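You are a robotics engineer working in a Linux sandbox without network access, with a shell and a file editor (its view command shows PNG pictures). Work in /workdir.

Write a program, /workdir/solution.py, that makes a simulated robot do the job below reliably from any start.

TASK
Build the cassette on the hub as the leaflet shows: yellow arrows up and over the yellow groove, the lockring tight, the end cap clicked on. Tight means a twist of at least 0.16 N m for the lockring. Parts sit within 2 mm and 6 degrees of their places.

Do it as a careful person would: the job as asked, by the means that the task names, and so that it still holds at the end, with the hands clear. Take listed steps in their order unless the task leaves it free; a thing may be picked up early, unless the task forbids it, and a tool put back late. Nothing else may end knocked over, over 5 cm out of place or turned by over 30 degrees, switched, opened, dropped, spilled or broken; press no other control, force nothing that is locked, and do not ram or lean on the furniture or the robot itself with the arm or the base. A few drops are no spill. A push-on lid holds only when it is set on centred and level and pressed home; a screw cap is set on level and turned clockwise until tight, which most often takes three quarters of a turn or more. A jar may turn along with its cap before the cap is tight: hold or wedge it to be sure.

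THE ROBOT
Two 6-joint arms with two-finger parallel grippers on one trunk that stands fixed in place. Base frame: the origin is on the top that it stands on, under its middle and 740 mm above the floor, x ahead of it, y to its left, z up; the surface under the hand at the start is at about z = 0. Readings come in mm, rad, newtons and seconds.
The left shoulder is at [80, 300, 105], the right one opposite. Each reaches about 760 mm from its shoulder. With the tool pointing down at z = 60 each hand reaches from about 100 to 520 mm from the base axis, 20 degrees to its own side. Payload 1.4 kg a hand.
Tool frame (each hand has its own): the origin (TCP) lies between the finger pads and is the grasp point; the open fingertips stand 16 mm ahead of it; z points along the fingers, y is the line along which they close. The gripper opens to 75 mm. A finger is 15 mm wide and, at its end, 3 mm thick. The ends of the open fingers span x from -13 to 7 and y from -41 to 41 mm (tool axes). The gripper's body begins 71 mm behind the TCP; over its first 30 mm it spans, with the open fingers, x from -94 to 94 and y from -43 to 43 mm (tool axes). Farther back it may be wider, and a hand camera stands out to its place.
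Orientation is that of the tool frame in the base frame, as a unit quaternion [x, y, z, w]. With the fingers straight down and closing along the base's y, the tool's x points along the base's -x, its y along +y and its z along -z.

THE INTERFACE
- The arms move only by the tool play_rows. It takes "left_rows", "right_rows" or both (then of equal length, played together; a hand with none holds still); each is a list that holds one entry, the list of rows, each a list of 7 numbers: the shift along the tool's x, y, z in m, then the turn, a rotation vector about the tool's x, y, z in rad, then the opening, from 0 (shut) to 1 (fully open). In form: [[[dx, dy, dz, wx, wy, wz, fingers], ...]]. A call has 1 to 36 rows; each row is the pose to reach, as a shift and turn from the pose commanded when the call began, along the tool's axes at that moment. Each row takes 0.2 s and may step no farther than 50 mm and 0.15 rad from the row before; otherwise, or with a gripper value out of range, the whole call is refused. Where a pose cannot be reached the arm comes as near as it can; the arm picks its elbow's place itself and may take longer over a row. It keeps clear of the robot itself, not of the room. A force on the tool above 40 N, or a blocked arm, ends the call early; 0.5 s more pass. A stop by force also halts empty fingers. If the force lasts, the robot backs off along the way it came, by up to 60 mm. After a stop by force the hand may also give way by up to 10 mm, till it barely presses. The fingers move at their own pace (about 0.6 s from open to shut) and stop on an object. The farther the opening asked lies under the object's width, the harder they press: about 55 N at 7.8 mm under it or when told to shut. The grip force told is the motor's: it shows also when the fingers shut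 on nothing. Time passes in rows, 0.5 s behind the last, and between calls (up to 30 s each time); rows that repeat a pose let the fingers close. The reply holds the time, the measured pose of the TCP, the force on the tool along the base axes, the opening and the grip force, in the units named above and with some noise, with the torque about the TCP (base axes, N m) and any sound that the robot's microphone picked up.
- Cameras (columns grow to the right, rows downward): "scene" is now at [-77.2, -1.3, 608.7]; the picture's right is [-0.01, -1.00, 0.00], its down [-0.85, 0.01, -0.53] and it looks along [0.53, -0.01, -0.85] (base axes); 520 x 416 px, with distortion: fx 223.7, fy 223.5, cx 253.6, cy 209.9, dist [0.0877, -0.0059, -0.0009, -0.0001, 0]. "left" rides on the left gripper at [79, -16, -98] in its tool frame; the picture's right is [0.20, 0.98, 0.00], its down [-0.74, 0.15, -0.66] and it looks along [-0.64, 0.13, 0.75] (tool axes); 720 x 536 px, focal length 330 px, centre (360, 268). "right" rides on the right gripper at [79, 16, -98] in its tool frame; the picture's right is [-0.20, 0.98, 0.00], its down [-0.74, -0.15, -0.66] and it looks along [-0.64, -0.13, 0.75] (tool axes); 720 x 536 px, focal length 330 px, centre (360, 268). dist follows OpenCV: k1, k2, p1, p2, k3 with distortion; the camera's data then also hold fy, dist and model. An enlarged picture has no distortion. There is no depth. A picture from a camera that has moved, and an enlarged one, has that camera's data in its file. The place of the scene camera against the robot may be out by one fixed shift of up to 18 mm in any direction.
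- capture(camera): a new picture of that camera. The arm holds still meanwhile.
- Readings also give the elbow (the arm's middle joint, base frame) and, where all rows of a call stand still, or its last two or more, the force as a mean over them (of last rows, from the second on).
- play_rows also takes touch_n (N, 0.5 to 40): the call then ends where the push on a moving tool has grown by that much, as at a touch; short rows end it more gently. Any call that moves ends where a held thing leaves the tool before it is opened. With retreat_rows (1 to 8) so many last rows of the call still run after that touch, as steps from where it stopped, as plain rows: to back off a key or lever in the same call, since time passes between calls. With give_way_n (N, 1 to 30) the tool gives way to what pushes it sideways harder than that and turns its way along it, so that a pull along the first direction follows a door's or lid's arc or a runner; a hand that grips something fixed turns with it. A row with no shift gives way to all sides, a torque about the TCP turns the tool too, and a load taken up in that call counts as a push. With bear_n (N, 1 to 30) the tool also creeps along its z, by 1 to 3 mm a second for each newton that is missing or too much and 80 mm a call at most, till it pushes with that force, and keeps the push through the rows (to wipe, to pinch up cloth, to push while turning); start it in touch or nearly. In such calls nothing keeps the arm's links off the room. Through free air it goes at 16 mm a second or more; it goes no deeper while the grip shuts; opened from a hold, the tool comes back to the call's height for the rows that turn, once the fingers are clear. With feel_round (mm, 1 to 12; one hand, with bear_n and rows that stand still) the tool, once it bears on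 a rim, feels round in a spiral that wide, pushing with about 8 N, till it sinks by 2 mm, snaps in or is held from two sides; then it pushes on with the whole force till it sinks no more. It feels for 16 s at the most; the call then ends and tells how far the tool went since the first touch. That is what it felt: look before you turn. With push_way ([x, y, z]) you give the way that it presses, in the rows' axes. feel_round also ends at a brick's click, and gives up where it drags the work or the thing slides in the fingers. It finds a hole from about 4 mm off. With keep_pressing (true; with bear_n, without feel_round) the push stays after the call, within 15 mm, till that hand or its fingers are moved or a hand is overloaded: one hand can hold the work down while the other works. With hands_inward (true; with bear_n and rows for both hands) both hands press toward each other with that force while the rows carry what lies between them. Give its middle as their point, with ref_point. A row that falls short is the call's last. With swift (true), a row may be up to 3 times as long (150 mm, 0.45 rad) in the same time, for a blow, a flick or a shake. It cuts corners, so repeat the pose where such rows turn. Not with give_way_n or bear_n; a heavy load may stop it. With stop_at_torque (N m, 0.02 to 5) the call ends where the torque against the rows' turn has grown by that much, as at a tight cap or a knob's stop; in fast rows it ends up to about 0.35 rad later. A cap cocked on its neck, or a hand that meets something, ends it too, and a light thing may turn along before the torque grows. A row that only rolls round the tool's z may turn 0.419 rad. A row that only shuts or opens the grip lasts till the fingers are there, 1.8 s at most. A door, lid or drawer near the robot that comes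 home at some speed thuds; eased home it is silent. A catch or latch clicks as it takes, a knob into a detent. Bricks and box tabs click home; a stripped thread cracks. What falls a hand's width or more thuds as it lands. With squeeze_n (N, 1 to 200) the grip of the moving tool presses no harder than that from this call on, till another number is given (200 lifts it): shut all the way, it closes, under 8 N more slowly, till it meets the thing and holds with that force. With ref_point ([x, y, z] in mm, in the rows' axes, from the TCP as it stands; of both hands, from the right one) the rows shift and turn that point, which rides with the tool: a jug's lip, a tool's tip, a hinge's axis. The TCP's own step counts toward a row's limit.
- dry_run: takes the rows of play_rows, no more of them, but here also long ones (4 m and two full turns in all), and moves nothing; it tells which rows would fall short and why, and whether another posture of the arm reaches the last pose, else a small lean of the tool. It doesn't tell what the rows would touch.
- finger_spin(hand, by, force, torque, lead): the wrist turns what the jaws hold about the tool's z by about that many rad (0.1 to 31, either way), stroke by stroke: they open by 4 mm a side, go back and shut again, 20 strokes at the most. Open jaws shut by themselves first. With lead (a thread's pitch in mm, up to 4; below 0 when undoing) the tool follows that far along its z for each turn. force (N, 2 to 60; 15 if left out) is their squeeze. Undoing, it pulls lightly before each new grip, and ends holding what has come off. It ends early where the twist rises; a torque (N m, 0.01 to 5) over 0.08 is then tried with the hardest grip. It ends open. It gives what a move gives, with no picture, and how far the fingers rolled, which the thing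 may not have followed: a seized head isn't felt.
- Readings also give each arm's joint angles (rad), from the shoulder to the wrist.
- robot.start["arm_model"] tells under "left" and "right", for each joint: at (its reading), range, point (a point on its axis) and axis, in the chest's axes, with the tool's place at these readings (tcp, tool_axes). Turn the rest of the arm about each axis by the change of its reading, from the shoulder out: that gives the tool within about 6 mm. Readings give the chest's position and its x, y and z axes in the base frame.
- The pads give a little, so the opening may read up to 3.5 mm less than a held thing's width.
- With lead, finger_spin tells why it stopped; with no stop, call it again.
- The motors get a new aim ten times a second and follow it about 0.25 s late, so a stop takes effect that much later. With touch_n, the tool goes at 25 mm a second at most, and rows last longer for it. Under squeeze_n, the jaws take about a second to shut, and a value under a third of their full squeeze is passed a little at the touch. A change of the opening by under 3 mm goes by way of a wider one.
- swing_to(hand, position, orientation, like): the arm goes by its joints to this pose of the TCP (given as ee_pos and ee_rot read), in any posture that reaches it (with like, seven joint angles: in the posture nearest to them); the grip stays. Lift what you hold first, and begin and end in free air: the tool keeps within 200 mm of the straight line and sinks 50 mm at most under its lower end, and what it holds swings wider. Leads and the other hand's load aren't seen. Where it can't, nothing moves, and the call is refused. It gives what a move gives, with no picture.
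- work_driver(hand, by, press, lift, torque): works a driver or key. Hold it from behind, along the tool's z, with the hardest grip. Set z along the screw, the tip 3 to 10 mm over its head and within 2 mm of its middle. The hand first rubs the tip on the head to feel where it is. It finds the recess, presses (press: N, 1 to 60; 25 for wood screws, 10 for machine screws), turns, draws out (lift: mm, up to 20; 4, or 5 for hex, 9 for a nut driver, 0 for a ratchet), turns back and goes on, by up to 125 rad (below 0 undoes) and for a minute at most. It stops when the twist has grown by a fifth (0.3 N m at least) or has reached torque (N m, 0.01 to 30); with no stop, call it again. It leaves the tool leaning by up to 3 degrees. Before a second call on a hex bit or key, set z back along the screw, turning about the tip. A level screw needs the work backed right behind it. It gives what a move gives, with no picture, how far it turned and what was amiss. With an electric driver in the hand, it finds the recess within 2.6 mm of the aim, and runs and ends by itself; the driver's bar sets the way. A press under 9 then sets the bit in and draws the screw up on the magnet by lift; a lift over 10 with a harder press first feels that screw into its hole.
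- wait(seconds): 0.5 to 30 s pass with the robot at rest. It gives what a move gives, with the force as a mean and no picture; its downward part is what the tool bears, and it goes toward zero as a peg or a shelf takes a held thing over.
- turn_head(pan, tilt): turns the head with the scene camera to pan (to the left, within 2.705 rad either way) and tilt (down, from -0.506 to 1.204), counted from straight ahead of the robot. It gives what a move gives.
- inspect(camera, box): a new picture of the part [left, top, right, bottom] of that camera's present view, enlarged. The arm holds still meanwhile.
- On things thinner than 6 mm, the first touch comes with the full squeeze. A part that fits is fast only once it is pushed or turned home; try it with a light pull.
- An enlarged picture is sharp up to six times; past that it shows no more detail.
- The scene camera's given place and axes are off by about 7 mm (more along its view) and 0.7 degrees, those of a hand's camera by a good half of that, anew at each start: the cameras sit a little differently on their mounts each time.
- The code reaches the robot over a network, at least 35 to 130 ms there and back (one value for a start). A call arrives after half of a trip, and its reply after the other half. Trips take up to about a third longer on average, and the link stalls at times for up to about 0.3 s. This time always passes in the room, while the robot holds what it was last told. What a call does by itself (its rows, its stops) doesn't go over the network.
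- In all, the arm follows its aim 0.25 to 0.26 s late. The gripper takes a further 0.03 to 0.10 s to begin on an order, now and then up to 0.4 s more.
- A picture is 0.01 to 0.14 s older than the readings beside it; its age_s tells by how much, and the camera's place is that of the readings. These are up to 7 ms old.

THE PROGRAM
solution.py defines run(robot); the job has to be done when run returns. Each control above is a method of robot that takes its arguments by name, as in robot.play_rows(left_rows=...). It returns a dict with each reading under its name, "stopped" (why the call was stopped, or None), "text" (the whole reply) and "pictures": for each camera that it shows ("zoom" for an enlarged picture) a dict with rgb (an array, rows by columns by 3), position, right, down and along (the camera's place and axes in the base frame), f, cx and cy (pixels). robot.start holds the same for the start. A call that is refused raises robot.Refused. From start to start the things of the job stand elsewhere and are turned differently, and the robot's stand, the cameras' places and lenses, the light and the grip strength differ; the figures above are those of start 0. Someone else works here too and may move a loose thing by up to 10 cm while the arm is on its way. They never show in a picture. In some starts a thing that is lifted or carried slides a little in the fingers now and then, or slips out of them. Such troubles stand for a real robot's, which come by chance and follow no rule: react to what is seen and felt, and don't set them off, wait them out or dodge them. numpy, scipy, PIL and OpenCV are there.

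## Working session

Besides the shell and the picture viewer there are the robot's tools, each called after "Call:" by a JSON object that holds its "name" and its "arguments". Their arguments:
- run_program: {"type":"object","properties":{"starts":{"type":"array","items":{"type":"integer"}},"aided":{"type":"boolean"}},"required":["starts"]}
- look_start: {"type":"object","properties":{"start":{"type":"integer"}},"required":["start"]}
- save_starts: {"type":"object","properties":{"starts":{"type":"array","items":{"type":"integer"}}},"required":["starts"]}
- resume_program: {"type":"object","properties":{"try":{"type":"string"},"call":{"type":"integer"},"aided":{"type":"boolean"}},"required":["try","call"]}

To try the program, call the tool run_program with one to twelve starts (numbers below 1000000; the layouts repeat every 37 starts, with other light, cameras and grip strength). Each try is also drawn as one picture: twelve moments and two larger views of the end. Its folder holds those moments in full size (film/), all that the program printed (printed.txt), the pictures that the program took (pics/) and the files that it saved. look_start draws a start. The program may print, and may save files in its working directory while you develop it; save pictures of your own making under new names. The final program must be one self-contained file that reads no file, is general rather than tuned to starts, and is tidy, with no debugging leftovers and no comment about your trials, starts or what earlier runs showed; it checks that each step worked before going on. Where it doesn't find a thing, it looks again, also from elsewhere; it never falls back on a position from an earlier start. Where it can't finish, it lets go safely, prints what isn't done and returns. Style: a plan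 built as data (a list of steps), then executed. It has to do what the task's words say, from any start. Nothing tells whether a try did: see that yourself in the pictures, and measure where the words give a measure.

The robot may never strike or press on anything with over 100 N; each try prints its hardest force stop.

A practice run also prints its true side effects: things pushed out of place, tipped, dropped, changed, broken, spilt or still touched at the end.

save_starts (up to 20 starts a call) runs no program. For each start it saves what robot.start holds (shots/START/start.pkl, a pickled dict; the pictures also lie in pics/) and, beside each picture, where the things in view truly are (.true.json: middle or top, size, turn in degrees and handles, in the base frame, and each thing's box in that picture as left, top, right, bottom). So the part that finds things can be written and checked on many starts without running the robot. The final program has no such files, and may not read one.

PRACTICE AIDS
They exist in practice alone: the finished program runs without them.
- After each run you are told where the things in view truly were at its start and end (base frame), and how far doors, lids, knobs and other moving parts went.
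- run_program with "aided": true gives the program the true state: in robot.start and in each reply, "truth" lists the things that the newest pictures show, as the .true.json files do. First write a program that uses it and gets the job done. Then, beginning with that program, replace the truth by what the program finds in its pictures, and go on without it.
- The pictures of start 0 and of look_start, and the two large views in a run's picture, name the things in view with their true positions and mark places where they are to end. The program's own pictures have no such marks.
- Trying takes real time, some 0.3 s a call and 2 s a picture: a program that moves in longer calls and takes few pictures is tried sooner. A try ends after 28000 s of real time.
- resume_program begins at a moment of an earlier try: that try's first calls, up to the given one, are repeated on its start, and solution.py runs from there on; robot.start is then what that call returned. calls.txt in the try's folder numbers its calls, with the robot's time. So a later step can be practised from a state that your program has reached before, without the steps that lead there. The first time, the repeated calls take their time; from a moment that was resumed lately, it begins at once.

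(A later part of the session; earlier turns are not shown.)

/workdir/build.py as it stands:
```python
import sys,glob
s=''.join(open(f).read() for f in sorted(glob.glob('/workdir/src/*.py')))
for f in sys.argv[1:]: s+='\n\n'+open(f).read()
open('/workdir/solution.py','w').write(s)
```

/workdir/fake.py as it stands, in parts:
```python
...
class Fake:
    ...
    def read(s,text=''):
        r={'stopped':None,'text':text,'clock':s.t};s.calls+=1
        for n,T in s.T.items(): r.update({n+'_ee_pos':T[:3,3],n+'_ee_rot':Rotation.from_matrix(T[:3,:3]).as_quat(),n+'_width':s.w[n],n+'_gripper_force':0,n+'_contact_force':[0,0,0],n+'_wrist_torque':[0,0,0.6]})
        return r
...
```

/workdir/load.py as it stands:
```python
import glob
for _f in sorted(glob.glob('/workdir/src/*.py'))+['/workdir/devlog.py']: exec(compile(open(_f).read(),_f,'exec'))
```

```bash
cd /workdir && cat src/k_finding.py src/h_grips.py src/g_survey.py
```

```text
# ------------------------------------------------------------------------------------- finding

class Finding(Stacking):
    """Finds parts that lie loose."""

    def ground_at(self, point):
        """What lies under a point: the table or a base plate, and the height of its top."""
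        for plate in (self.stand, self.tray, self.rack):
            if (np.abs(apply(inv(plate.pose()), point)[:2]) < plate.shape.bulk[0][3:5]).all():
                return plate, apply(plate.pose(), (0, 0, PLATE))[2]
        return self.table, self.table.pose()[2, 3]

    def on_bench(self, points):
        x, y, _ = apply(inv(self.stand.pose()), points).T
        return (points[..., 0] > 20) & (x < 290) & (y > -560) & (y < 400)

    def blobs(self, picture, part):
        """Poses at which a patch of the part's colour and about its size shows, likeliest first."""
        shape, eye, found = part.shape, picture.camera.pose()[:3, 3], []
        mask = cv2.morphologyEx((picture.colour(shape.colour) > 0.5).astype(np.uint8), cv2.MORPH_CLOSE, np.ones((3, 3)))
        _, _, stats, middles = cv2.connectedComponentsWithStats(mask)
        for area, pixel in zip(stats[1:, 4], middles[1:]):
            point = picture.ground(pixel, self.table.pose()[2, 3] + shape.height / 2)
            point = picture.ground(pixel, self.ground_at(point)[1] + shape.height / 2)
            seen = apply(inv(picture.camera.pose()), point)
            share = area * (seen[2] / picture.focal) ** 2 * seen[2] / norm(seen) / (3 * shape.radius ** 2)
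            arrow = norm(apply(inv(self.stand.pose()), point)[:2] - (-33, 0)) < 7 and share < 0.6
            if seen[2] > 0 and 0.15 < share < 2.5 and self.on_bench(point) and not arrow and not self.hidden(point[None], eye, part)[0]:
                found.append((abs(np.log(share)), shift(*point - (0, 0, shape.height / 2))))
        return [pose for _, pose in sorted(found, key=lambda entry: entry[0])]

    def tracing(self, picture, point):
        sights = [Sight(picture, thing, self.hidden) for thing in self.things if thing.shape.walls and not thing.lost]
        return Tracing(picture, point, self.covered(picture, point[2], [self.leaflet]), sights, self.table.pose()[2, 3])

    def rings(self, picture, part):
        """Poses at which the edges of a sprocket or a spacer show, likeliest first."""
        tracing, found = self.tracing(picture, picture.ground(picture.size / 2, PLATE)), []
        points = picture.ground(grid(*(np.arange(0, size, max(2, 2.5 * tracing.zoom)) for size in picture.size)), PLATE)
        points = points[self.on_bench(points)]
        slopes, turns = np.array([(0, 0)] + [(slope, turn) for slope in (28, 60) for turn in range(0, 360, 90)]).T
        tilts = rz(turns) @ ry(slopes)
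        poses = shifts(*points.T) @ tilts[:, None]
        sights = unit(picture.camera.pose()[:3, 3] - points)
        scores = np.array([tracing.rate(circle(BORE, 20), some, 2.5) for some in poses])
        scores *= (1 - slopes / 220)[:, None] * (tilts[:, :3, 2] @ sights.T > 0.45)
        for _ in range(min(10, len(points))):
            tilt, k = np.unravel_index(scores.argmax(), scores.shape)
            raised = sights[k] / sights[k, 2] * part.shape.radius * np.sin(np.radians(slopes[tilt]))
            found.append(trace(tracing, part.shape, shift(*raised) @ poses[tilt, k], self.random))
            scores[:, norm(points - points[k]) < 14] = -1
        return [pose for score, pose in sorted(found, key=lambda entry: -entry[0]) if score > 0.27]

    def candidates(self, picture, part):
        return self.blobs(picture, part) if part.shape.colour else self.rings(picture, part)

    def guesses(self, picture, part, seed):
        """Ways in which a part may lie near a seed pose: the pose, its doubt and a bonus for the likelier ones."""
        shape, toothed = part.shape, bool(part.shape.teeth)
        if shape.colour:
            middle, down = shift(*apply(seed, (0, 0, shape.height / 2))), shift(0, 0, -shape.height / 2)
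            lying = shift(*picture.ground(picture.project(middle[:3, 3]), self.ground_at(middle[:3, 3])[1] + shape.radius))
            return ([(middle @ turn @ down, spread(4, (1.3, 1.3, 0)), 0.1) for turn in (np.eye(4), rx(180))]
                    + [(middle @ rz(yaw) @ ry(25) @ down, spread(5, (14, 14, 0)), 0) for yaw in range(0, 360, 90)]
                    + [(lying @ rz(yaw) @ ry(90) @ down, spread((3, 4, 4), (10, 4, 0)), 0) for yaw in range(0, 360, 20)])
        _, pose = trace(self.tracing(picture, seed[:3, 3]), shape, seed, self.random)
        collar = (shape.height - SHEET) * toothed
        below = picture.ground(picture.project(pose[:3, 3]), self.ground_at(pose[:3, 3])[1] - collar / 2)
        flat = shift(*below) @ hinge(2, np.arctan2(pose[1, 0], pose[0, 0]))
        return [(seed, spread(1.5, (3, 3, 3 * toothed)), 0), (pose, spread(2, (5, 5, 3 * toothed)), 0),
                (flat, spread((2, 2, 0.4 + collar / 2), (0.5, 0.5, 3 * toothed)), 0.04)]

    def mind_ends(self, picture, part):
        """Turns the end cap round if its ends were mistaken. Its top has a groove round it and the narrower bore."""
        def tones(lines):
            return picture.sample(picture.tone.sum(2), picture.project(apply(part.pose(), np.array(lines))))

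        eye = unit(apply(inv(part.pose()), picture.camera.pose()[:3, 3]) - (0, 0, 8))
        if abs(eye[2]) > 0.55:
            rings = tones([level(circle(radius, 36)[0], 16 * (eye[2] > 0)) for radius in (5.5, 6.8, 8.5)])
            right, wrong = np.median(np.abs(np.diff(rings, axis=0)), 1)[::1 if eye[2] > 0 else -1]
        else:
            side, heights = polar(part.shape.radius, np.degrees(np.arctan2(eye[1], eye[0])) + np.arange(-45, 46, 3)), np.arange(2.3, 4, 0.1)
            below, on, above = tones([[[level(side, z + beside) for z in end] for end in (16 - heights, heights)]
                                      for beside in (-0.9, 0, 0.9)]).mean(-1)
            right, wrong = np.abs(below + above - 2 * on).max(1)
        if wrong > 2 * right + 0.8:
            part.put(part.parent, part.value @ shift(0, 0, part.shape.height) @ rx(180), spread(1.5, (2, 2, 0)))
            self.recognise(picture, part)

    def oddness(self, picture, part):
        """A penalty for a part that is sunk into the table or a plate, leans on nothing, or shows its colour outside its outline."""
        shape, pose, spilt = part.shape, part.pose(), 0.0
        rims = apply(pose, np.vstack([level(circle(outer, 24)[0], z) for *_, outer, bottom, top in shape.rings for z in (bottom, top)]))
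        gaps = [block_distance(apply(inv(plate.pose()), rims), np.array(plate.shape.bulk[:1]) + (0, 0, -20, 0, 0, 20, 0))
                for plate in (self.stand, self.tray, self.rack)]
        sunk = -min(np.min(gaps), rims[:, 2].min() - self.table.pose()[2, 3])
        loose = 0.15 < abs(pose[2, 2]) < 0.99 and self.room_at(rims, part).min() > 4
        if shape.colour:
            outline = cv2.convexHull(np.int32(picture.project(rims)))
            outside = cv2.fillConvexPoly(np.uint8(picture.colour(shape.colour) > 0.5), outline, 0)
            spilt = outside.sum() * (norm(pose[:3, 3] - picture.camera.pose()[:3, 3]) / picture.focal / shape.radius) ** 2
        return 0.04 * np.clip(sunk - 2, 0, 5) + 0.25 * loose + 0.6 * spilt

    def identify(self, arm, part, seed):
        """Tries the ways in which a part may lie against a close picture."""
        picture = self.picture(arm.camera, apply(seed, (0, 0, part.shape.height / 2)), max(part.shape.radius + 14, 34))
        kept, last, best = self.belief.keep(), part.pose(), (-np.inf, None)
        for pose, sigma, bonus in self.guesses(picture, part, seed):
            part.put(self.table, inv(self.table.pose()) @ pose, sigma)
            if self.recognise(picture, part) and self.quality[part] + bonus > (0.38 if part.shape.colour else 0.45):
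                score = self.quality[part] + bonus - self.oddness(picture, part)
                if score > best[0] and (part.shape.colour or abs(unit(apply(inv(part.pose()), arm.camera.pose()[:3, 3]))[2]) > 0.35):
                    best = score, self.belief.keep()
            self.belief.restore(kept)
        if best[1]:
            self.belief.restore(best[1])
            moved = (np.abs(offset(last, part.pose())) > spread(3, 4)).any()
            part.lost, part.unread = False, part.unread or moved and bool(part.shape.teeth)
            if part is self.parts["end cap"]:
                self.mind_ends(picture, part)
            if part.unread:
                if apply(inv(part.pose()), arm.camera.pose()[:3, 3])[2] < 0:
                    part.turn_over(spread(1, 2))
                self.read_arrow(picture, part)

    def open_side(self, point):
        """The direction from which a point near the hub is best seen."""
        away = np.r_[point[:2] - self.hub.pose()[:2, 3], 0]
        return unit(away) * np.clip(1 - norm(away) / 160, 0, 1) * (norm(away) > 20) + (0, 0, 1)

    def examine(self, part, seeds):
        """Has a close look at some poses that lie together, and at what else shows around them."""
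        point, face = seeds[0][:3, 3], seeds[0][:3, 2]
        arm = self.nearer_arm(point + (0, -60, 0))
        way = self.open_side(point) + (-0.3, 0, 0) + (0 if part.shape.colour else 0.7 * face * (1, 1, 0))
        try:
            self.go(arm, self.viewpoint(arm, point, 190, way + 0.15 * self.random.normal(size=3)), SLIT)
        except Trouble:
            return
        picture = self.picture(arm.camera)
        self.fit([picture], self.fixtures)
        for seed in [seed for seed in self.candidates(picture, part) if norm(seed[:2, 3] - point[:2]) < 130][:3] + seeds:
            if part.lost:
                self.identify(arm, part, seed)

    def overviews(self, part):
        """Pictures of the bench: from the head first, then from the hands wherever nothing was seen yet."""
        stand = self.stand.pose()
        unseen = apply(stand, level(grid(np.arange(-270, 271, 15), np.arange(-540, 381, 15)), PLATE + 6))
        behind = apply(inv(self.leaflet.parent.pose()), unseen)
        unseen = unseen[((behind[:, 0] < 0) | (np.abs(behind[:, 1]) > LEAFLET[0] / 2)) & (self.room_at(unseen, part) > 5)]
        for arm in self.arms:
            arm.travel(RESTING)
        for k in range(18):
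            if k < 3:
                picture = self.picture(self.scene, apply(stand, (0, (0, -330, 250)[k], 0)), 240)
            else:
                wanted = np.exp(-0.5 * norm((unseen - stand[:3, 3] - (0, -80, 0)) / (150, 300, 1e3)) ** 2)
                point = unseen[(np.exp(-0.5 * (distances(unseen, unseen) / 60) ** 2) @ wanted).argmax()]
                unseen, arm = unseen[norm(unseen - point) > 25], self.nearer_arm(point + (0, -60, 0))
                try:
                    self.go(arm, self.viewpoint(arm, point, 300, self.open_side(point)), SLIT)
                except Trouble:
                    continue
                picture = self.picture(arm.camera)
                self.fit([picture], self.fixtures)
            eye = picture.camera.pose()
            near = (apply(inv(eye), unseen)[:, 2] > 50) & (norm(unseen - eye[:3, 3]) < 1.8 * picture.focal)
            unseen = unseen[~(near & picture.inside(picture.project(unseen), 15) & ~self.hidden(unseen, eye[:3, 3], part))]
            yield picture
            if len(unseen) < 3:
                return

    def find(self, part):
        """Looks for a part until it is recognised from near by: where it last was, in its holder, all over the bench."""
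        seeds, seen, part.lost = [part.pose()], part.parent, True
        part.attach(self.table, spread(0, 0))
        if norm(self.error(part)[0]) < 80:
            seeds += [self.over_hub(part.shape.entry), self.over_hub(self.stack_top())]
        if seen:
            self.examine(part, seeds)
        if part.lost and part in self.homes:
            holder, place = self.homes[part]
            self.examine(part, [holder.pose() @ place])
        for picture in self.overviews(part) if part.lost else ():
            for seed in self.candidates(picture, part)[:3]:
                self.examine(part, [seed])
                if not part.lost:
                    return
        if part.lost:
            raise Trouble(f"the {part.name} is not to be found")


# --------------------------------------------------------------------------------------- grips

PAD, SMALL = 11.5, 31
FINGER_CORNERS = np.array([(4, 16), (5.1, 3), (-7, 16), (-27, -10)])


class Grips:
    """Ways to hold a part: poses of the tool in the part's frame, with their costs. A pinch holds
    the two faces, the other grips hold edges. The fingers reach over the part by entry, give or take
    the play. Grips of the same style differ only by a turn about the part's axis."""

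    def __init__(self, kind, poses, costs, styles, entry, width, play=np.inf):
        self.kind, self.poses, self.costs, self.styles = kind, poses, costs, styles
        self.entry, self.width, self.play, self.pinch = entry, width, play, kind == "pinch"
        self.opening = min(FULL_OPENING, width + (20 if self.pinch else 13))
        self.squeeze = {"pinch": 200, "rim": 25, "edge": 25, "twist": 45}[kind]

    def __getitem__(self, k):
        return Grips(self.kind, self.poses[k], self.costs[k], self.styles[k], self.entry, self.width, self.play)

    def like(self, poses):
        """Grips of the same kind at other poses."""
        return Grips(self.kind, poses, np.zeros(len(poses)), np.zeros(len(poses)), self.entry, self.width, self.play)

    def backed_off(self, mm):
        """The tool on its way to the grip, with the finger tips some mm short of the part."""
        return self.poses @ shift(0, 0, -self.entry - mm)

    def sides(self):
        """The directions in which the hand stands from the part's axis, in degrees."""
        body = self.poses @ [0, 0, -60, 1]
        return np.degrees(np.arctan2(body[..., 1], body[..., 0]))


def pinch_grips(shape):
    """Grips on the faces, pointing at the bore or a little aside of it."""
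    turn, aside, roll = grid(np.arange(-180, 180, 5), [-30, -15, 0, 15, 30], [-90, 90]).T
    reach = np.clip(shape.radius - 14, 21.5, 25) if shape.radius > SMALL else 13
    tips = shifts(reach + 5 * np.abs(np.sin(np.radians(aside))), 0, shape.height - SHEET / 2)
    poses = rz(turn) @ tips @ rz(aside) @ ry(-90) @ rz(roll) @ shift(1.5, 0, -16)
    return Grips("pinch", poses, np.abs(aside) * 3 / (shape.teeth or 11) ** 2, aside + roll * 10, shape.radius - reach, SHEET)


def rim_grips(shape, depths, leans, kind="rim"):
    """Grips across the part from above, with the fingers reaching below its top by one of the
    depths; the first depth is the best. On a sprocket the pads meet two teeth."""
    turns, odd = np.arange(0, 360, 10.0), shape.teeth % 2
    if shape.teeth:
        count = shape.teeth * (1 + odd)
        turns = 360 / count * (np.arange(count) + odd / 2) + 90
    turn, lean, depth = grid(turns, leans, depths).T
    drop = (polar(1, lean) @ (FINGER_CORNERS - (-0.8, PAD))[:, ::-1].T).max(1)
    pads = shifts(2.2 * odd * np.sign(np.sin(np.radians((turn + 90) * shape.teeth))), 0, shape.height - depth + drop)
    poses = rz(turn) @ pads @ ry(-lean) @ DOWN @ shift(0.8, 0, -PAD)
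    costs = np.sqrt(np.abs(lean - 27) + 4) / 12 - 1 / 6 + 0.3 * (depth != depths[0])
    return Grips(kind, poses, costs, lean + depth / 100, max(depths) + 1, 2 * shape.radius, max(depths) ** 2 / 25)


def edge_grips(shape):
    """Grips for a sprocket or a spacer that lies flat: one finger tip in the bore, the other one
    outside, between two teeth. The poses end a little above the part."""
    count, outer = shape.teeth or 24, shape.radius - 1.5 * bool(shape.teeth)
    tooth, side, lean = grid(np.arange(count) + 0.5, (-1, 1), (-40, -20, 0, 20, 40)).T
    tips = rz(360 / count * tooth - 90 * side) @ shifts(0, side * (outer + 16.6) / 2, shape.height + 2 + np.abs(lean) / 40)
    poses = tips @ ry(-lean) @ DOWN @ shifts(1.5 - 3.7 * np.sign(lean), 0, -16)
    return Grips("edge", poses, np.abs(lean) / 80, lean + side, 0, outer - 16.6)


def end_grips(shape):
    """Grips on both ends of a part that lies on its side."""
    turn, roll, short = grid(np.arange(0, 360, 10), [-90, 90], (0, 3)).T
    poses = rz(turn) @ shifts(short, 0, shape.height / 2) @ ry(-90) @ rz(roll) @ shift(0.8, 0, -PAD)
    return Grips("rim", poses, short / 10, roll + short, shape.radius + 5, shape.height)


def placing_grips(shape):
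    """The grips with which a part can be set on the hub."""
    if shape.colour:
        return rim_grips(shape, (8,) if shape.entry else (6, 4.5), (-30, -15, 0, 10, 20, 27, 34, 42, 50, 62, 75, 90))
    if shape.radius > SMALL:
        return pinch_grips(shape)
    return rim_grips(shape, (5 if shape.height > 3 else 6,), (20, 27, 34, 42, 50))


def underside_grips(shape):
    """Grips for a part that lies upside down or on its side."""
    grips = rim_grips(shape, (8 if shape.entry else 10.5,), (-30, -15, 0, 15, 27, 42, 60, 75, 90))
    grips.poses = shift(0, 0, shape.height) @ rx(180) @ grips.poses
    return grips


# -------------------------------------------------------------------------------------- survey

PARKED = np.array([-1.9, 0.15, 1.35, 0.85, 1.57, 0])
RESTING = np.array([-0.6, -0.7, 1.8, 1.1, 1.57, 0])
ON_TRAY = {"14": ((-24, 35), 148), "13": ((-96, 105), 171), "12": ((-24, -105), 194), "11": ((-96, -35), 217)}
SPACER_POSTS = [(-24, 105), (48, 105), (-96, 35), (-24, -35), (48, -35), (-96, -105), (48, -105)]


class Survey(Cell):
    """Finds the fixtures and calibrates the arms on them."""

    def __init__(self, robot):
        super().__init__(robot)
        self.stand, self.tray = self.fixture("hub", stand_shape()), self.fixture("tray", tray_shape())
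        self.rack, self.leaflet = self.fixture("rack", rack_shape()), self.fixture("leaflet", leaflet_shape(), LEAN - 90)
        self.hub = self.add("freehub", freehub_shape(), self.stand, shift(0, 0, TOP), spread(0.3, (0.05, 0.05, 0.3)))
        self.fixtures, self.parts = [self.stand, self.hub, self.tray, self.rack], {}
        self.add("feet of the posts", post_feet_shape(), self.tray, np.eye(4), spread(0, 0))
        self.add("next work places", neighbours_shape(), self.stand, np.eye(4), spread(0, 0))
        self.expect_parts()

    def fixture(self, name, shape, tilt=0.0):
        return self.add(name, shape, Node(self.belief, self.table, np.eye(4), spread(0, 0)), ry(tilt), spread(0, 0))

    def expect_parts(self):
        """Expects the sprockets and the spacers in their holders; the other parts may lie anywhere."""
        for teeth, (x, y) in SLOTS.items():
            shape = sprocket_shape(teeth)
            place = shift(x + SHEET / 2, y, 8.2 + shape.radius) @ ry(-90)
            self.parts[str(teeth)] = self.add(f"{teeth}-tooth sprocket", shape, self.rack, place, spread((0.5, 1, 0.7), (0.3, 1, 2)))
        lying = spread((0.7, 0.7, 0.1), (0.1, 0.1, 3))
        for key, (post, yaw) in ON_TRAY.items():
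            shape = sprocket_shape(int(key), SPACER if int(key) < 13 else 0)
            self.parts[key] = self.add(f"{key}-tooth sprocket", shape, self.tray, shift(*post, 24) @ rz(yaw), lying)
        for k, post in enumerate(SPACER_POSTS, 1):
            self.parts[f"s{k}"] = self.add(f"spacer {k}", spacer_shape(), self.tray, shift(*post, 24), lying * [1, 1, 1, 1, 1, 0])
        self.homes = {part: (part.parent, part.value) for part in self.parts.values()}
        for key, shape in (("lockring", lockring_shape()), ("end cap", cap_shape())):
            self.parts[key] = self.add(key, shape, None, np.eye(4), spread(0, 0))
            self.parts[key].lost = True

    def open_view(self):
        """Lifts both hands, calibrates their cameras on the fingers and turns the arms aside."""
        for arm in self.arms:
            raised = np.r_[arm.tool.q[0], -0.35, 1.35, 1.15, 1.57, 0]
            if not arm.follow([np.r_[arm.tool.q[0], -0.2, arm.tool.q[2:]], raised], FULL_OPENING):
                raise Trouble(f"the {arm.name} arm cannot be raised")
            for stop in (np.r_[PARKED[0], raised[1:]], PARKED):
                tips = apply(arm.pose(), (0, 0, -8))
                self.fit([self.picture(arm.camera, tips, 42)], [arm.fingers], {arm.fingers: 0.5})
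                if not arm.follow([stop]):
                    raise Trouble(f"the {arm.name} arm cannot be turned aside")
            if arm.camera.doubt(arm.tool)[2] > 1.5:
                raise Trouble(f"the {arm.name} camera does not see its fingers")

    def locate(self, picture, thing, middle, reach, step, yaws):
        """Searches a picture for a fixture, around a place and up to some mm from it."""
        places = grid(*(np.arange(-far, far + 1, step) for far in reach), yaws)
        poses = shifts(*(middle + places[:, :2]).T, 0) @ rz(places[:, 2])
        covered = self.covered(picture)
        scores = np.concatenate([self.scan(picture, thing.shape, part @ thing.value, covered)
                                 for part in np.array_split(poses, 1 + len(poses) // 4000)])
        best = (scores * np.exp(-0.15 * norm(places[:, :2] / reach) ** 2)).argmax()
        thing.parent.put(self.table, poses[best], spread((16, 16, 0.15), (0, 0, 4)))
        return scores[best] > 0.12

    def turn_head(self, pan, tilt):
        self.robot.turn_head(pan=float(pan), tilt=float(tilt))
        return self.picture(self.scene)

    def locate_beside(self, picture, thing):
        """Searches for a fixture that stands beside or behind the hub."""
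        side, reach = {self.tray: ((0, -220), 60), self.rack: ((0, 220), 60), self.leaflet: ((170, 0), 140)}[thing]
        return self.locate(picture, thing, self.stand.pose()[:2, 3] + side, (reach, reach), reach / 15, np.arange(-15, 16, 3))

    def find_fixtures(self):
        if not any(self.locate(self.turn_head(pan, 0.95), self.stand, (330, -150), (280, 700), 6, [0]) for pan in (0, -0.7, 0.7)):
            raise Trouble("the hub is not in sight")
        x, y = self.stand.pose()[:2, 3]
        self.turn_head(np.arctan2(y, x + 60), np.arctan2(560, np.hypot(x + 100, y)))
        views = {self.rack: (0, 170, 20, 230), self.tray: (0, -170, 20, 260), self.leaflet: (230, 0, 130, 350)}
        pictures = {thing: self.picture(self.scene, (x + dx, y + dy, z), radius) for thing, (dx, dy, z, radius) in views.items()}
        for thing, picture in pictures.items():
            if not self.locate_beside(picture, thing):
                raise Trouble(f"the {thing.name} is not in sight")
        for thing, picture in pictures.items():
            if not self.fit([picture], [self.stand, self.hub, thing], {thing: 0.4}):
                self.fit([picture], [self.stand, self.hub])

    def calibrate(self):
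        """Looks at the fixtures with each hand from several sides."""
        for arm, plate in zip(self.arms, (self.tray, self.rack)):
            views = [(self.stand, 260, (-0.4, -0.4, 1)), (plate, 260, (-0.5, 0.1, 1)), (self.hub, 190, (-0.1, -0.7, 1)),
                     (self.hub, 190, (-0.6, 0.1, 1)), (plate, 330, (-0.8, 0.3, 1)), (self.stand, 300, (-0.8, 0, 1))]
            seen = []
            for thing, distance, way in views:
                point = apply(thing.pose(), (0, 0, 70 if thing is self.stand else 0))
                try:
                    arm.travel(self.viewpoint(arm, point, distance, np.multiply(way, (1, arm.side, 1))), SLIT)
                except Trouble:
                    continue
                picture = self.picture(arm.camera)
                if self.fit([picture], self.fixtures, {thing: 0.35}) or (
                        thing is plate and self.locate_beside(picture, plate) and self.fit([picture], self.fixtures, {plate: 0.35})):
                    seen.append(thing)
                if thing is self.hub:
                    self.fit([self.picture(arm.camera, apply(thing.pose(), (0, 0, -15)), 40)], [self.hub, self.stand], {thing: 0.35})
                if len(seen) > 3 and plate in seen:
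                    break
            if len(seen) < 2 or plate not in seen:
                raise Trouble(f"the {arm.name} camera does not make out the fixtures")
            arm.travel(RESTING)
```

```bash
cd /workdir && cat devlog.py f6.py; cat t20.py t21.py | head -60
```

```text
import pickle,os,time,sys
from PIL import Image
np.set_printoptions(precision=2,suppress=True,linewidth=190)
class Spy:
    def __init__(s,r,n=0): s.r=r;s.start=r.start;s.n=n;s.Refused=r.Refused;s.log=[];s.pics=[]
    def __getattr__(s,k):
        def f(**a):
            s.n+=1;t=time.time();rep=getattr(s.r,k)(**a)
            s.log.append((s.n,k,a,{x:v for x,v in rep.items() if x!='pictures'},time.time()-t))
            for p in rep.get('pictures',{}).values(): s.lastpic=(s.n,p)
            if rep.get('stopped'): note('STOPPED',k,rep['stopped'])
            if k!='inspect':
                for l in rep['text'].split('\n'):
                    if (':' not in l[:24] and 'allow a turn' not in l) or 'sound' in l or 'heard' in l: note('  text:',l[:300])
            return rep
        return f
SPY=None;LOGF=None;QUIET=True
def note(*a):
    global LOGF
    if LOGF is None: LOGF=open('dev.txt','w')
    print(SPY.n if SPY else '',*a,file=LOGF,flush=True)
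class Pk(pickle.Pickler):
    def persistent_id(s,o):
        if isinstance(o,Spy): return 'ROBOT'
        if isinstance(o,type) and globals().get(o.__name__) is o and o.__module__==Spy.__module__: return o.__name__
        if isinstance(o,Picture): return 'PIC'
class Un(pickle.Unpickler):
    def persistent_load(s,k): return SPY if k=='ROBOT' else None if k=='PIC' else globals()[k]
def dump(o,f):
    with open(f,'wb') as h: Pk(h).dump(o)
def undump(f): return Un(open(f,'rb')).load()
def overlay(pic,things,hidden):
    im=pic.rgb.copy()
    for t in things:
        s=Sight(pic,t,hidden)
        for u,v in pic.pixels(apply(s.view(),s.points)): cv2.circle(im,(int((u-.5)*16),int((v-.5)*16)),18,(0,255,0),-1,cv2.LINE_AA,4)
    return im
_fit=Cell.fit;_picture=Cell.picture
def picture(self,*a,**k):
    p=_picture(self,*a,**k);p.n=SPY.n;p.data={x:v for x,v in SPY.lastpic[1].items() if x!='rgb'};os.makedirs('raw',exist_ok=True);cv2.imwrite(f'raw/{p.n:04d}.png',p.rgb[...,::-1],[cv2.IMWRITE_PNG_COMPRESSION,1]);return p
def fit(self,pictures,things,least=None):
    t=time.time();os.makedirs('fit',exist_ok=True);tag=f'fit/{pictures[-1].n:04d}'
    while os.path.exists(tag+'.pkl'): tag+='b'
    dump((self,[(p.n,p.data,p.camera) for p in pictures],things,least),tag+'.pkl')
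    cam=pictures[0].camera;before=[inv(cam.pose())@x.pose() for x in things]
    ok=_fit(self,pictures,things,least)
    note('fit',[p.camera.name+'x%.1f'%(p.focal/p.camera.focal) for p in pictures],'OK' if ok else 'REJECTED',' '.join('%s q%.2f d%.1f/%.1f'%(x.name[:9],self.quality[x],norm(offset(b,inv(cam.pose())@x.pose())[:3]),np.degrees(norm(offset(b,inv(cam.pose())@x.pose())[3:]))) for x,b in zip(things,before) if self.quality[x]),'t%.1f'%(time.time()-t))
    Image.fromarray(np.hstack([cv2.resize(overlay(p,things,self.hidden),(720,536)) for p in pictures])).save(tag+'.jpg',quality=88)
    return ok
Cell.fit=fit;Cell.picture=picture
def spy(robot,n=0):
    global SPY
    SPY=Spy(robot,n);return SPY
def finish(): pickle.dump(SPY.log,open('calls.pkl','wb'))
def status(j):
    for a in j.arms: note(a.name,'off',np.degrees(a.tool.value[:6]),'sag',np.degrees(a.tool.value[6:12]),'rest',np.degrees(a.tool.value[12:]),'sd',np.degrees(np.sqrt(np.diag(j.belief.cover)[a.tool.rows][:6])))
    for t in j.fixtures+[j.leaflet]: note(t.name,t.pose()[:3,3],np.degrees(offset(np.eye(4),t.pose())[3:]))
def resumed(robot):
    f=open('/workdir/resume.txt').read().split()[0];spy(robot,int(f.split('ck')[-1].split('.')[0]));j=undump('/workdir/runs/'+f)
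    if 'Job' in globals(): j.__class__=Job
    if 'reshape' in globals(): reshape(j)
    return j
def loadpic(run,n,d,cam):
    d=dict(d);d['rgb']=np.array(Image.open(f'/workdir/runs/{run}/raw/{n:04d}.png').convert('RGB'));p=Picture(d,cam);p.n=n;p.data=d;return p
def loadfit(run,tag):
    j,ps,th,least=undump(f'/workdir/runs/{run}/fit/{tag}.pkl');return j,[loadpic(run,*p) for p in ps],th,least
def deg(o): return np.r_[o[:3],np.degrees(o[3:])]
def reshape(j):
    j.tried=[]
    if not hasattr(j,'homes'):
        j.homes={j.parts[str(t)]:(j.rack,shift(x + SHEET / 2, y, 8.2 + j.parts[str(t)].shape.radius) @ ry(-90)) for t,(x,y) in SLOTS.items()}
    for t in j.things: t.shape.screen=getattr(t.shape,'screen',None)
    j.leaflet.shape=leaflet_shape();j.things[0].shape=post_shape()
    old=[t for t in j.things if t.name.startswith('next work')]
    for t in old: t.shape=Shape()
    old[0].shape=neighbours_shape();old[0].parent=j.stand
    if 'lockring' not in j.parts:
        for key, shape in (("lockring", lockring_shape()), ("end cap", cap_shape())):
            j.parts[key] = j.add(key, shape, j.table, np.eye(4), spread(0, 0));j.parts[key].lost = True
    if not hasattr(j,'sounds'):
        j.sounds=[];j.add('feet of the posts',post_feet_shape(),j.tray,np.eye(4),spread(0,0))
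        for t in j.things: t.unread=False;t.lost=getattr(t,'lost',False)
        for a in j.arms: a.hold=None
    j.hub.shape=freehub_shape();j.tray.shape=tray_shape();j.stand.shape=stand_shape();j.rack.shape=rack_shape()
    for k,t in j.parts.items():
        if k[0]=='s': t.shape=spacer_shape()
        elif k=='lockring': t.shape=lockring_shape()
        elif k=='end cap': t.shape=cap_shape()
        elif k[0] in '12': t.shape=sprocket_shape(int(k),SPACER if int(k)<13 else 0)
_play=Arm.play;LAG=[]
def play(self,aims,opening=None,**o):
    a0,q0=self.aim,self.tool.q;r=_play(self,aims,opening,**o);LAG.append((SPY.n,self.side,a0,q0,np.array(aims),self.tool.q,self.force,self.torque,o))
    note('   play',self.name[0],len(aims),'lag',np.degrees(np.array(aims)[-1]-self.tool.q),'F',self.force,'w',self.width,'g',self.grip,o or '',np.r_[self.cell.error(self.held)] if self.held and hasattr(self.cell,'error') and norm(self.cell.error(self.held)[0])<45 else '');return r
Arm.play=play
def finish(): pickle.dump(SPY.log,open('calls.pkl','wb'));pickle.dump(LAG,open('lag.pkl','wb'))
def ck(j): dump(j,f'ck{SPY.n}.pkl');note('CHECKPOINT')
_watch=Stacking.watch
def watch(self,part,*a,**k):
    b=np.r_[self.error(part)];g=part.value;_watch(self,part,*a,**k)
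    note('WATCH',part.name,b,'->',np.r_[self.error(part)],'dG',deg(offset(g,part.value)))
Stacking.watch=watch
def traced(cls,name,ckpt=False):
    f=getattr(cls,name)
    def g(self,*a,**k):
        if ckpt: ck(self)
        note('>>',name,*[getattr(x,'name',x if isinstance(x,str) else '') for x in a],'t',next((c[3]['clock'] for c in SPY.log[::-1] if 'clock' in c[3]),0) if SPY else 0);r=f(self,*a,**k)
        if isinstance(r,(bool,np.bool_)): note('<<',name,r)
        return r
    g.__name__=name;setattr(cls,name,g)
for c,n in((Handling,'take'),(Handling,'hand_over'),(Stacking,'bring'),(Stacking,'thread'),(Stacking,'let_down'),(Stacking,'seated'),(Finding,'find'),(Finding,'examine'),(Finding,'identify'),(Handling,'stand_up'),(Handling,'set_down'),(Handling,'pass_on'),(Handling,'scoop'),(Handling,'put_aside'),(Handling,'read_in_hand'),(Handling,'read_arrow'),(Handling,'withdraw'),(Stacking,'press'),(Closing,'take_ring'),(Closing,'push_home'),(Job,'lies_on_hub')): traced(c,n)
import traceback
def clock(): return next((c[3]['clock'] for c in SPY.log[::-1] if 'clock' in c[3]),0)
def report(step,e):
    where=[f.name for f in traceback.extract_tb(e.__traceback__) if f.name!='g'][2:]
    print(SPY.n,step.__name__,e,'/'.join(where));note('TROUBLE',step.__name__,e,where)
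    if not isinstance(e,(Trouble,Missing)): print(''.join(traceback.format_exception(e)[-3:]))
Job.report=staticmethod(report)
_perform=Job.perform
def perform(self,step,*a):
    self.at=(step.__name__,*a);ck(self);note('=====',*self.at,'t',clock());ok=_perform(self,step,*a)
    if step.__name__=='calibrate': status(self)
    return ok
Job.perform=perform
_stroke=Closing.stroke
def stroke(self,arm,push):
    r=_stroke(self,arm,push);note('STROKE',arm.name,push,r,'h',self.height(self.parts['lockring']),[c[3][arm.name+'_wrist_torque'][2] for c in SPY.log[-7:] if 'clock' in c[3]]);return r
Closing.stroke=stroke
_identify=Finding.identify
def identify(self,arm,part,seed):
    _identify(self,arm,part,seed);note('IDENT',part.name,'seed',seed[:3,3],'lost' if part.lost else (part.pose()[:3,3],part.pose()[:3,2],'yaw',round(np.degrees(np.arctan2(part.pose()[1,0],part.pose()[0,0]))),'unread',part.unread))
Finding.identify=identify
_withdraw=Handling.withdraw
def withdraw(self):
    e=sys.exc_info()[1];where=[f.name for f in traceback.extract_tb(e.__traceback__) if f.name!='g'] if e else ''
    note('WITHDRAW after',e,where)
    if where and where[0]!='perform': print(SPY.n,' (',e,'/'.join(where),')')
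    _withdraw(self)
Handling.withdraw=withdraw
_run=run
def run(robot):
    t=time.time()
    try: _run(spy(robot))
    finally: finish();print('real',round(time.time()-t),'clock',clock())
def go_on(j):
    names=[(s.__name__,*a) for s,*a in PLAN]
    for step in PLAN[names.index(j.at):]:
        if not j.perform(*step): print('GAVE UP',j.at);break
exec(open('f1.py').read().split("if __name__")[0])
def axis(p,z):
    z=unit(np.array(z,float));x=unit(np.cross(z,(0.3,1,0.1)));T=shift(*p);T[:3,:3]=np.c_[x,np.cross(z,x),z];return T
CASES={'10':('0051',(444,215,9),(1,-.06,0)),'12':('0052',(360,-163,0),(0,0,1)),'20':('0052',(456,50,0),(0,0,1)),'31':('0063',(441,-255,7.7),(0,0,1))}
def case(name):
    tag,p,z=CASES[name];j0=loadfit('019_start'+name,tag)[0];j0.__class__=Job;dump(j0,'/tmp/j.pkl')
    j,f=fakejob(Job,0,0,'/tmp/j.pkl');part=j.parts['end cap'];part.put(j.table,axis(p,z),spread(1,1));part.lost=False;j.find=lambda p:None
    for a in j.arms: a.travel(RESTING)
    print(name,'hub',j.hub.pose()[:3,3].round(),'rack',j.rack.pose()[:3,3].round(),'leaflet',j.leaflet.pose()[:3,3].round(),j.leaflet.pose()[:3,1])
    return j,f,part
if __name__=='__main__':
  for name in sys.argv[1:] or CASES:
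    j,f,part=case(name);t=time.time()
    try:
        j.clear_away('end cap');print('  after clear_away',part.pose()[:3,3].round(),part.pose()[:3,2])
        for k in LEAFLET_ORDER: j.expect_seated(j.parts[k])
        j.pick_up(part);print('  ok',j.carrier(part).name,round(f.t),round(time.time()-t))
    except Trouble as e:
        print('  TROUBLE',e)
        for nm,g in (('tops',placing_grips(part.shape)),('unders',underside_grips(part.shape))):
            for a in j.arms:
                P=np.array([part.pose()@g.poses,part.pose()@g.backed_off(20),shift(0,0,30)@part.pose()@g.poses]);q,room=a.solve(P);ok=room.min(0)>0.05
                if ok.any():
                    c=np.array([j.clearance(a,r[ok],g.opening,(part,),[]) for r in q]);k=np.argsort(-(c-np.array([1.5,8,8])[:,None]).min(0))[:3];print('   ',nm,a.name,ok.sum(),c[:,k].T.round(1).tolist(),P[0][ok][k][:,:3,2].round(2).tolist())
exec(open('load.py').read())
ims=[]
for run,tag in (('031_start60','0760'),('031_start60','0752'),('031_start60','0791'),('031_start60','0799')):
    j,pics,th,least=loadfit(run,tag);p=pics[0];_fit(j,pics,th);a=j.right;T=a.pose();im=cv2.resize(p.rgb,None,fx=1.5,fy=1.5);im=np.uint8(255*(im/255)**0.55)
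    print(tag,unit(apply(inv(T),p.camera.pose()[:3,3])))
    c,r,l=a.balls(a.tool.true(),loaded=False)
    for cc,rr,ll in zip(c,r,l):
        if ll==6 and rr<20:
            u=p.project(cc[None])[0]*1.5;d=apply(inv(p.camera.pose()),cc)[2];cv2.circle(im,(int(u[0]),int(u[1])),int(1.5*rr*p.focal/d),(0,255,0),1)
    ims.append(im)
Image.fromarray(np.vstack([np.hstack(ims[:2]),np.hstack(ims[2:])])).save('/tmp/m.png')
exec(open('t6.py').read().split("if __name__")[0])
ims=[]
for run,tag in (('031_start46','0080'),('031_start46','0089'),('031_start46','0092'),('031_start56','1096')):
    j,pics,th,least=loadfit(run,tag);j.__class__=Job;part=th[0];p=pics[0];reshape(j)
    seed=shift(*part.pose()[:3,3]);kept=j.belief.keep();qs=[]
    for pose,sigma,b in j.guesses(p,part,seed)[6:]:
        part.put(j.table,inv(j.table.pose())@pose,sigma);o0=overlay(p,[part],j.hidden);j.fit([p],[part]);qs.append((j.quality[part],part.pose(),overlay(p,[part],j.hidden),pose,o0));j.belief.restore(kept)
    ax=np.array((-.34,-.94,0) if '46' in run else (-1,0,0))
    print([round(q[0],2) for q in qs]);b=max(qs,key=lambda q:q[0]);r=max(qs,key=lambda q:q[3][:3,2]@ax);print(r[0],r[3][:3,3],r[1][:3,3],r[1][:3,2])
    ims.append(np.hstack([x[90:450,180:540] for x in (b[2],r[4],r[2])]))
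Image.fromarray(np.vstack(ims)).save('/tmp/m.png')
```

```bash
cd /workdir && timeout 400 python f6.py 2>&1 | cut -c1-260 | tail -30; cat fake.py | head -70
```

```text
10 hub [360. -32. 144.] rack [348. 183.   3.] leaflet [539.   6.   3.] [ 0.05  1.   -0.  ]
  after clear_away [444. 215.  12.] [ 1.   -0.06 -0.  ]
  ok left 17 0
12 hub [ 212. -374.  142.] rack [ 193. -160.    0.] leaflet [ 403. -374.    0.] [-0.02  1.    0.  ]
  after clear_away [ 360. -163.    0.] [ 0. -0.  1.]
  ok right 15 0
20 hub [339. -31. 141.] rack [322. 184.  -0.] leaflet [507.  -4.  -1.] [0.07 1.   0.  ]
  after clear_away [456.  50.  -1.] [ 0. -0.  1.]
  ok right 20 1
31 hub [338. -28. 141.] rack [322. 186.  -0.] leaflet [516. -59.  -1.] [ 0.  1. -0.]
  after clear_away [ 441. -255.    7.] [0. 0. 1.]
  ok right 17 0
# kinematic stand-in for the robot: catches crashes and planning failures offline
exec(open('load.py').read())
class Fake:
    class Refused(Exception): pass
    def __init__(s,j):
        s.j=j;s.start=None;s.T={a.name:forward(a.side,a.tool.q) for a in j.arms};s.w={a.name:a.width for a in j.arms};s.least={'left':0,'right':0};s.t=0;s.calls=0;s.npic=0
    def read(s,text=''):
        r={'stopped':None,'text':text,'clock':s.t};s.calls+=1
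        for n,T in s.T.items(): r.update({n+'_ee_pos':T[:3,3],n+'_ee_rot':Rotation.from_matrix(T[:3,:3]).as_quat(),n+'_width':s.w[n],n+'_gripper_force':0,n+'_contact_force':[0,0,0],n+'_wrist_torque':[0,0,0.6]})
        return r
    def play_rows(s,**a):
        n0='left' if 'left_rows' in a else 'right';T0=s.T[n0]
        for n in s.T:
            if n+'_rows' in a:
                rows=np.array(a[n+'_rows'][0]);assert 1<=len(rows)<=36
                P=[np.eye(4)]+[frame(r[:3]*1000,r[3:6]) for r in rows]
                for p,q in zip(P,P[1:]):
                    o=offset(p,q)
                    if norm(o[:3])>50 or norm(o[3:])>0.15: raise Exception('row too long %s'%o)
                s.T[n]=s.T[n]@P[-1];o=rows[-1,6]*75
                if o>s.least[n]: s.least[n]=0 if o>0 else s.least[n]
                s.w[n]=max(o,s.least[n]);s.t+=0.2*len(rows)+0.6
        r=s.read('heard: snap')
        if 'stop_at_torque' in a:
            s.strokes=getattr(s,'strokes',0)+1
            if s.strokes>3: r['stopped']='torque';r['text']='now the measured';s.T[n0]=T0;r.update({k:v for k,v in s.read().items() if k not in('stopped','text')})
        return r
    def swing_to(s,hand,position,orientation,like): s.T[hand]=pose_of(position,orientation);return s.read()
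    def wait(s,seconds): return s.read()
def fakejob(Job,dx,dy,ck='runs/014_start0/ck37.pkl'):
    global SPY
    j=undump(ck);j.__class__=Job;reshape(j)
    for t in j.fixtures+[j.leaflet]:
        if t.parent.parent is j.table: t.parent.value=shift(dx,dy,0)@t.parent.value
    f=Fake(j);j.robot=spy(f);j.quality={t:0.6 for t in j.things}
    class P: pass
    def pic(camera,point=None,radius=None):
        if point is not None: camera.box(point,radius)
        f.npic+=1;f.t+=0.3;p=P();p.camera=camera;return p
    j.picture=pic;j.fit=lambda *a,**k:True;j.tinted=lambda *a:True;j.read_arrow=lambda p,part:setattr(part,'unread',False) or True
    for a in j.arms:
        def lean(forces,point,q=None,a=a):
            F=np.asarray(forces,float);return inverse(a.side,shifts(*(F*(0.3,0.3,1.5)).T)@forward(a.side,a.aim))[0]-a.aim
        a.lean=lean
    g=j.grasp
    def grasp(arm,part,grip):
        fi=arm.fingers_to
        def ft(o,**k):
            f.least[arm.name]=grip.width-1;return fi(o,**k)
        arm.fingers_to=ft
        try: return g(arm,part,grip)
        finally: del arm.fingers_to
    j.grasp=grasp
    return j,f
LOGF=open('/tmp/fake.txt','w')
SHIFTS=((0,0),(0,-250),(0,-300),(0,-350),(-50,-350),(-100,-350),(-150,-350))
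```

```bash
cd /workdir && cp -r src old/src_032 && python build.py devlog.py && python -c "import ast;ast.parse(open('solution.py').read())" && df -h /workdir | tail -1
```

```text
/dev/vda        252G   26G   56G  32% /
```

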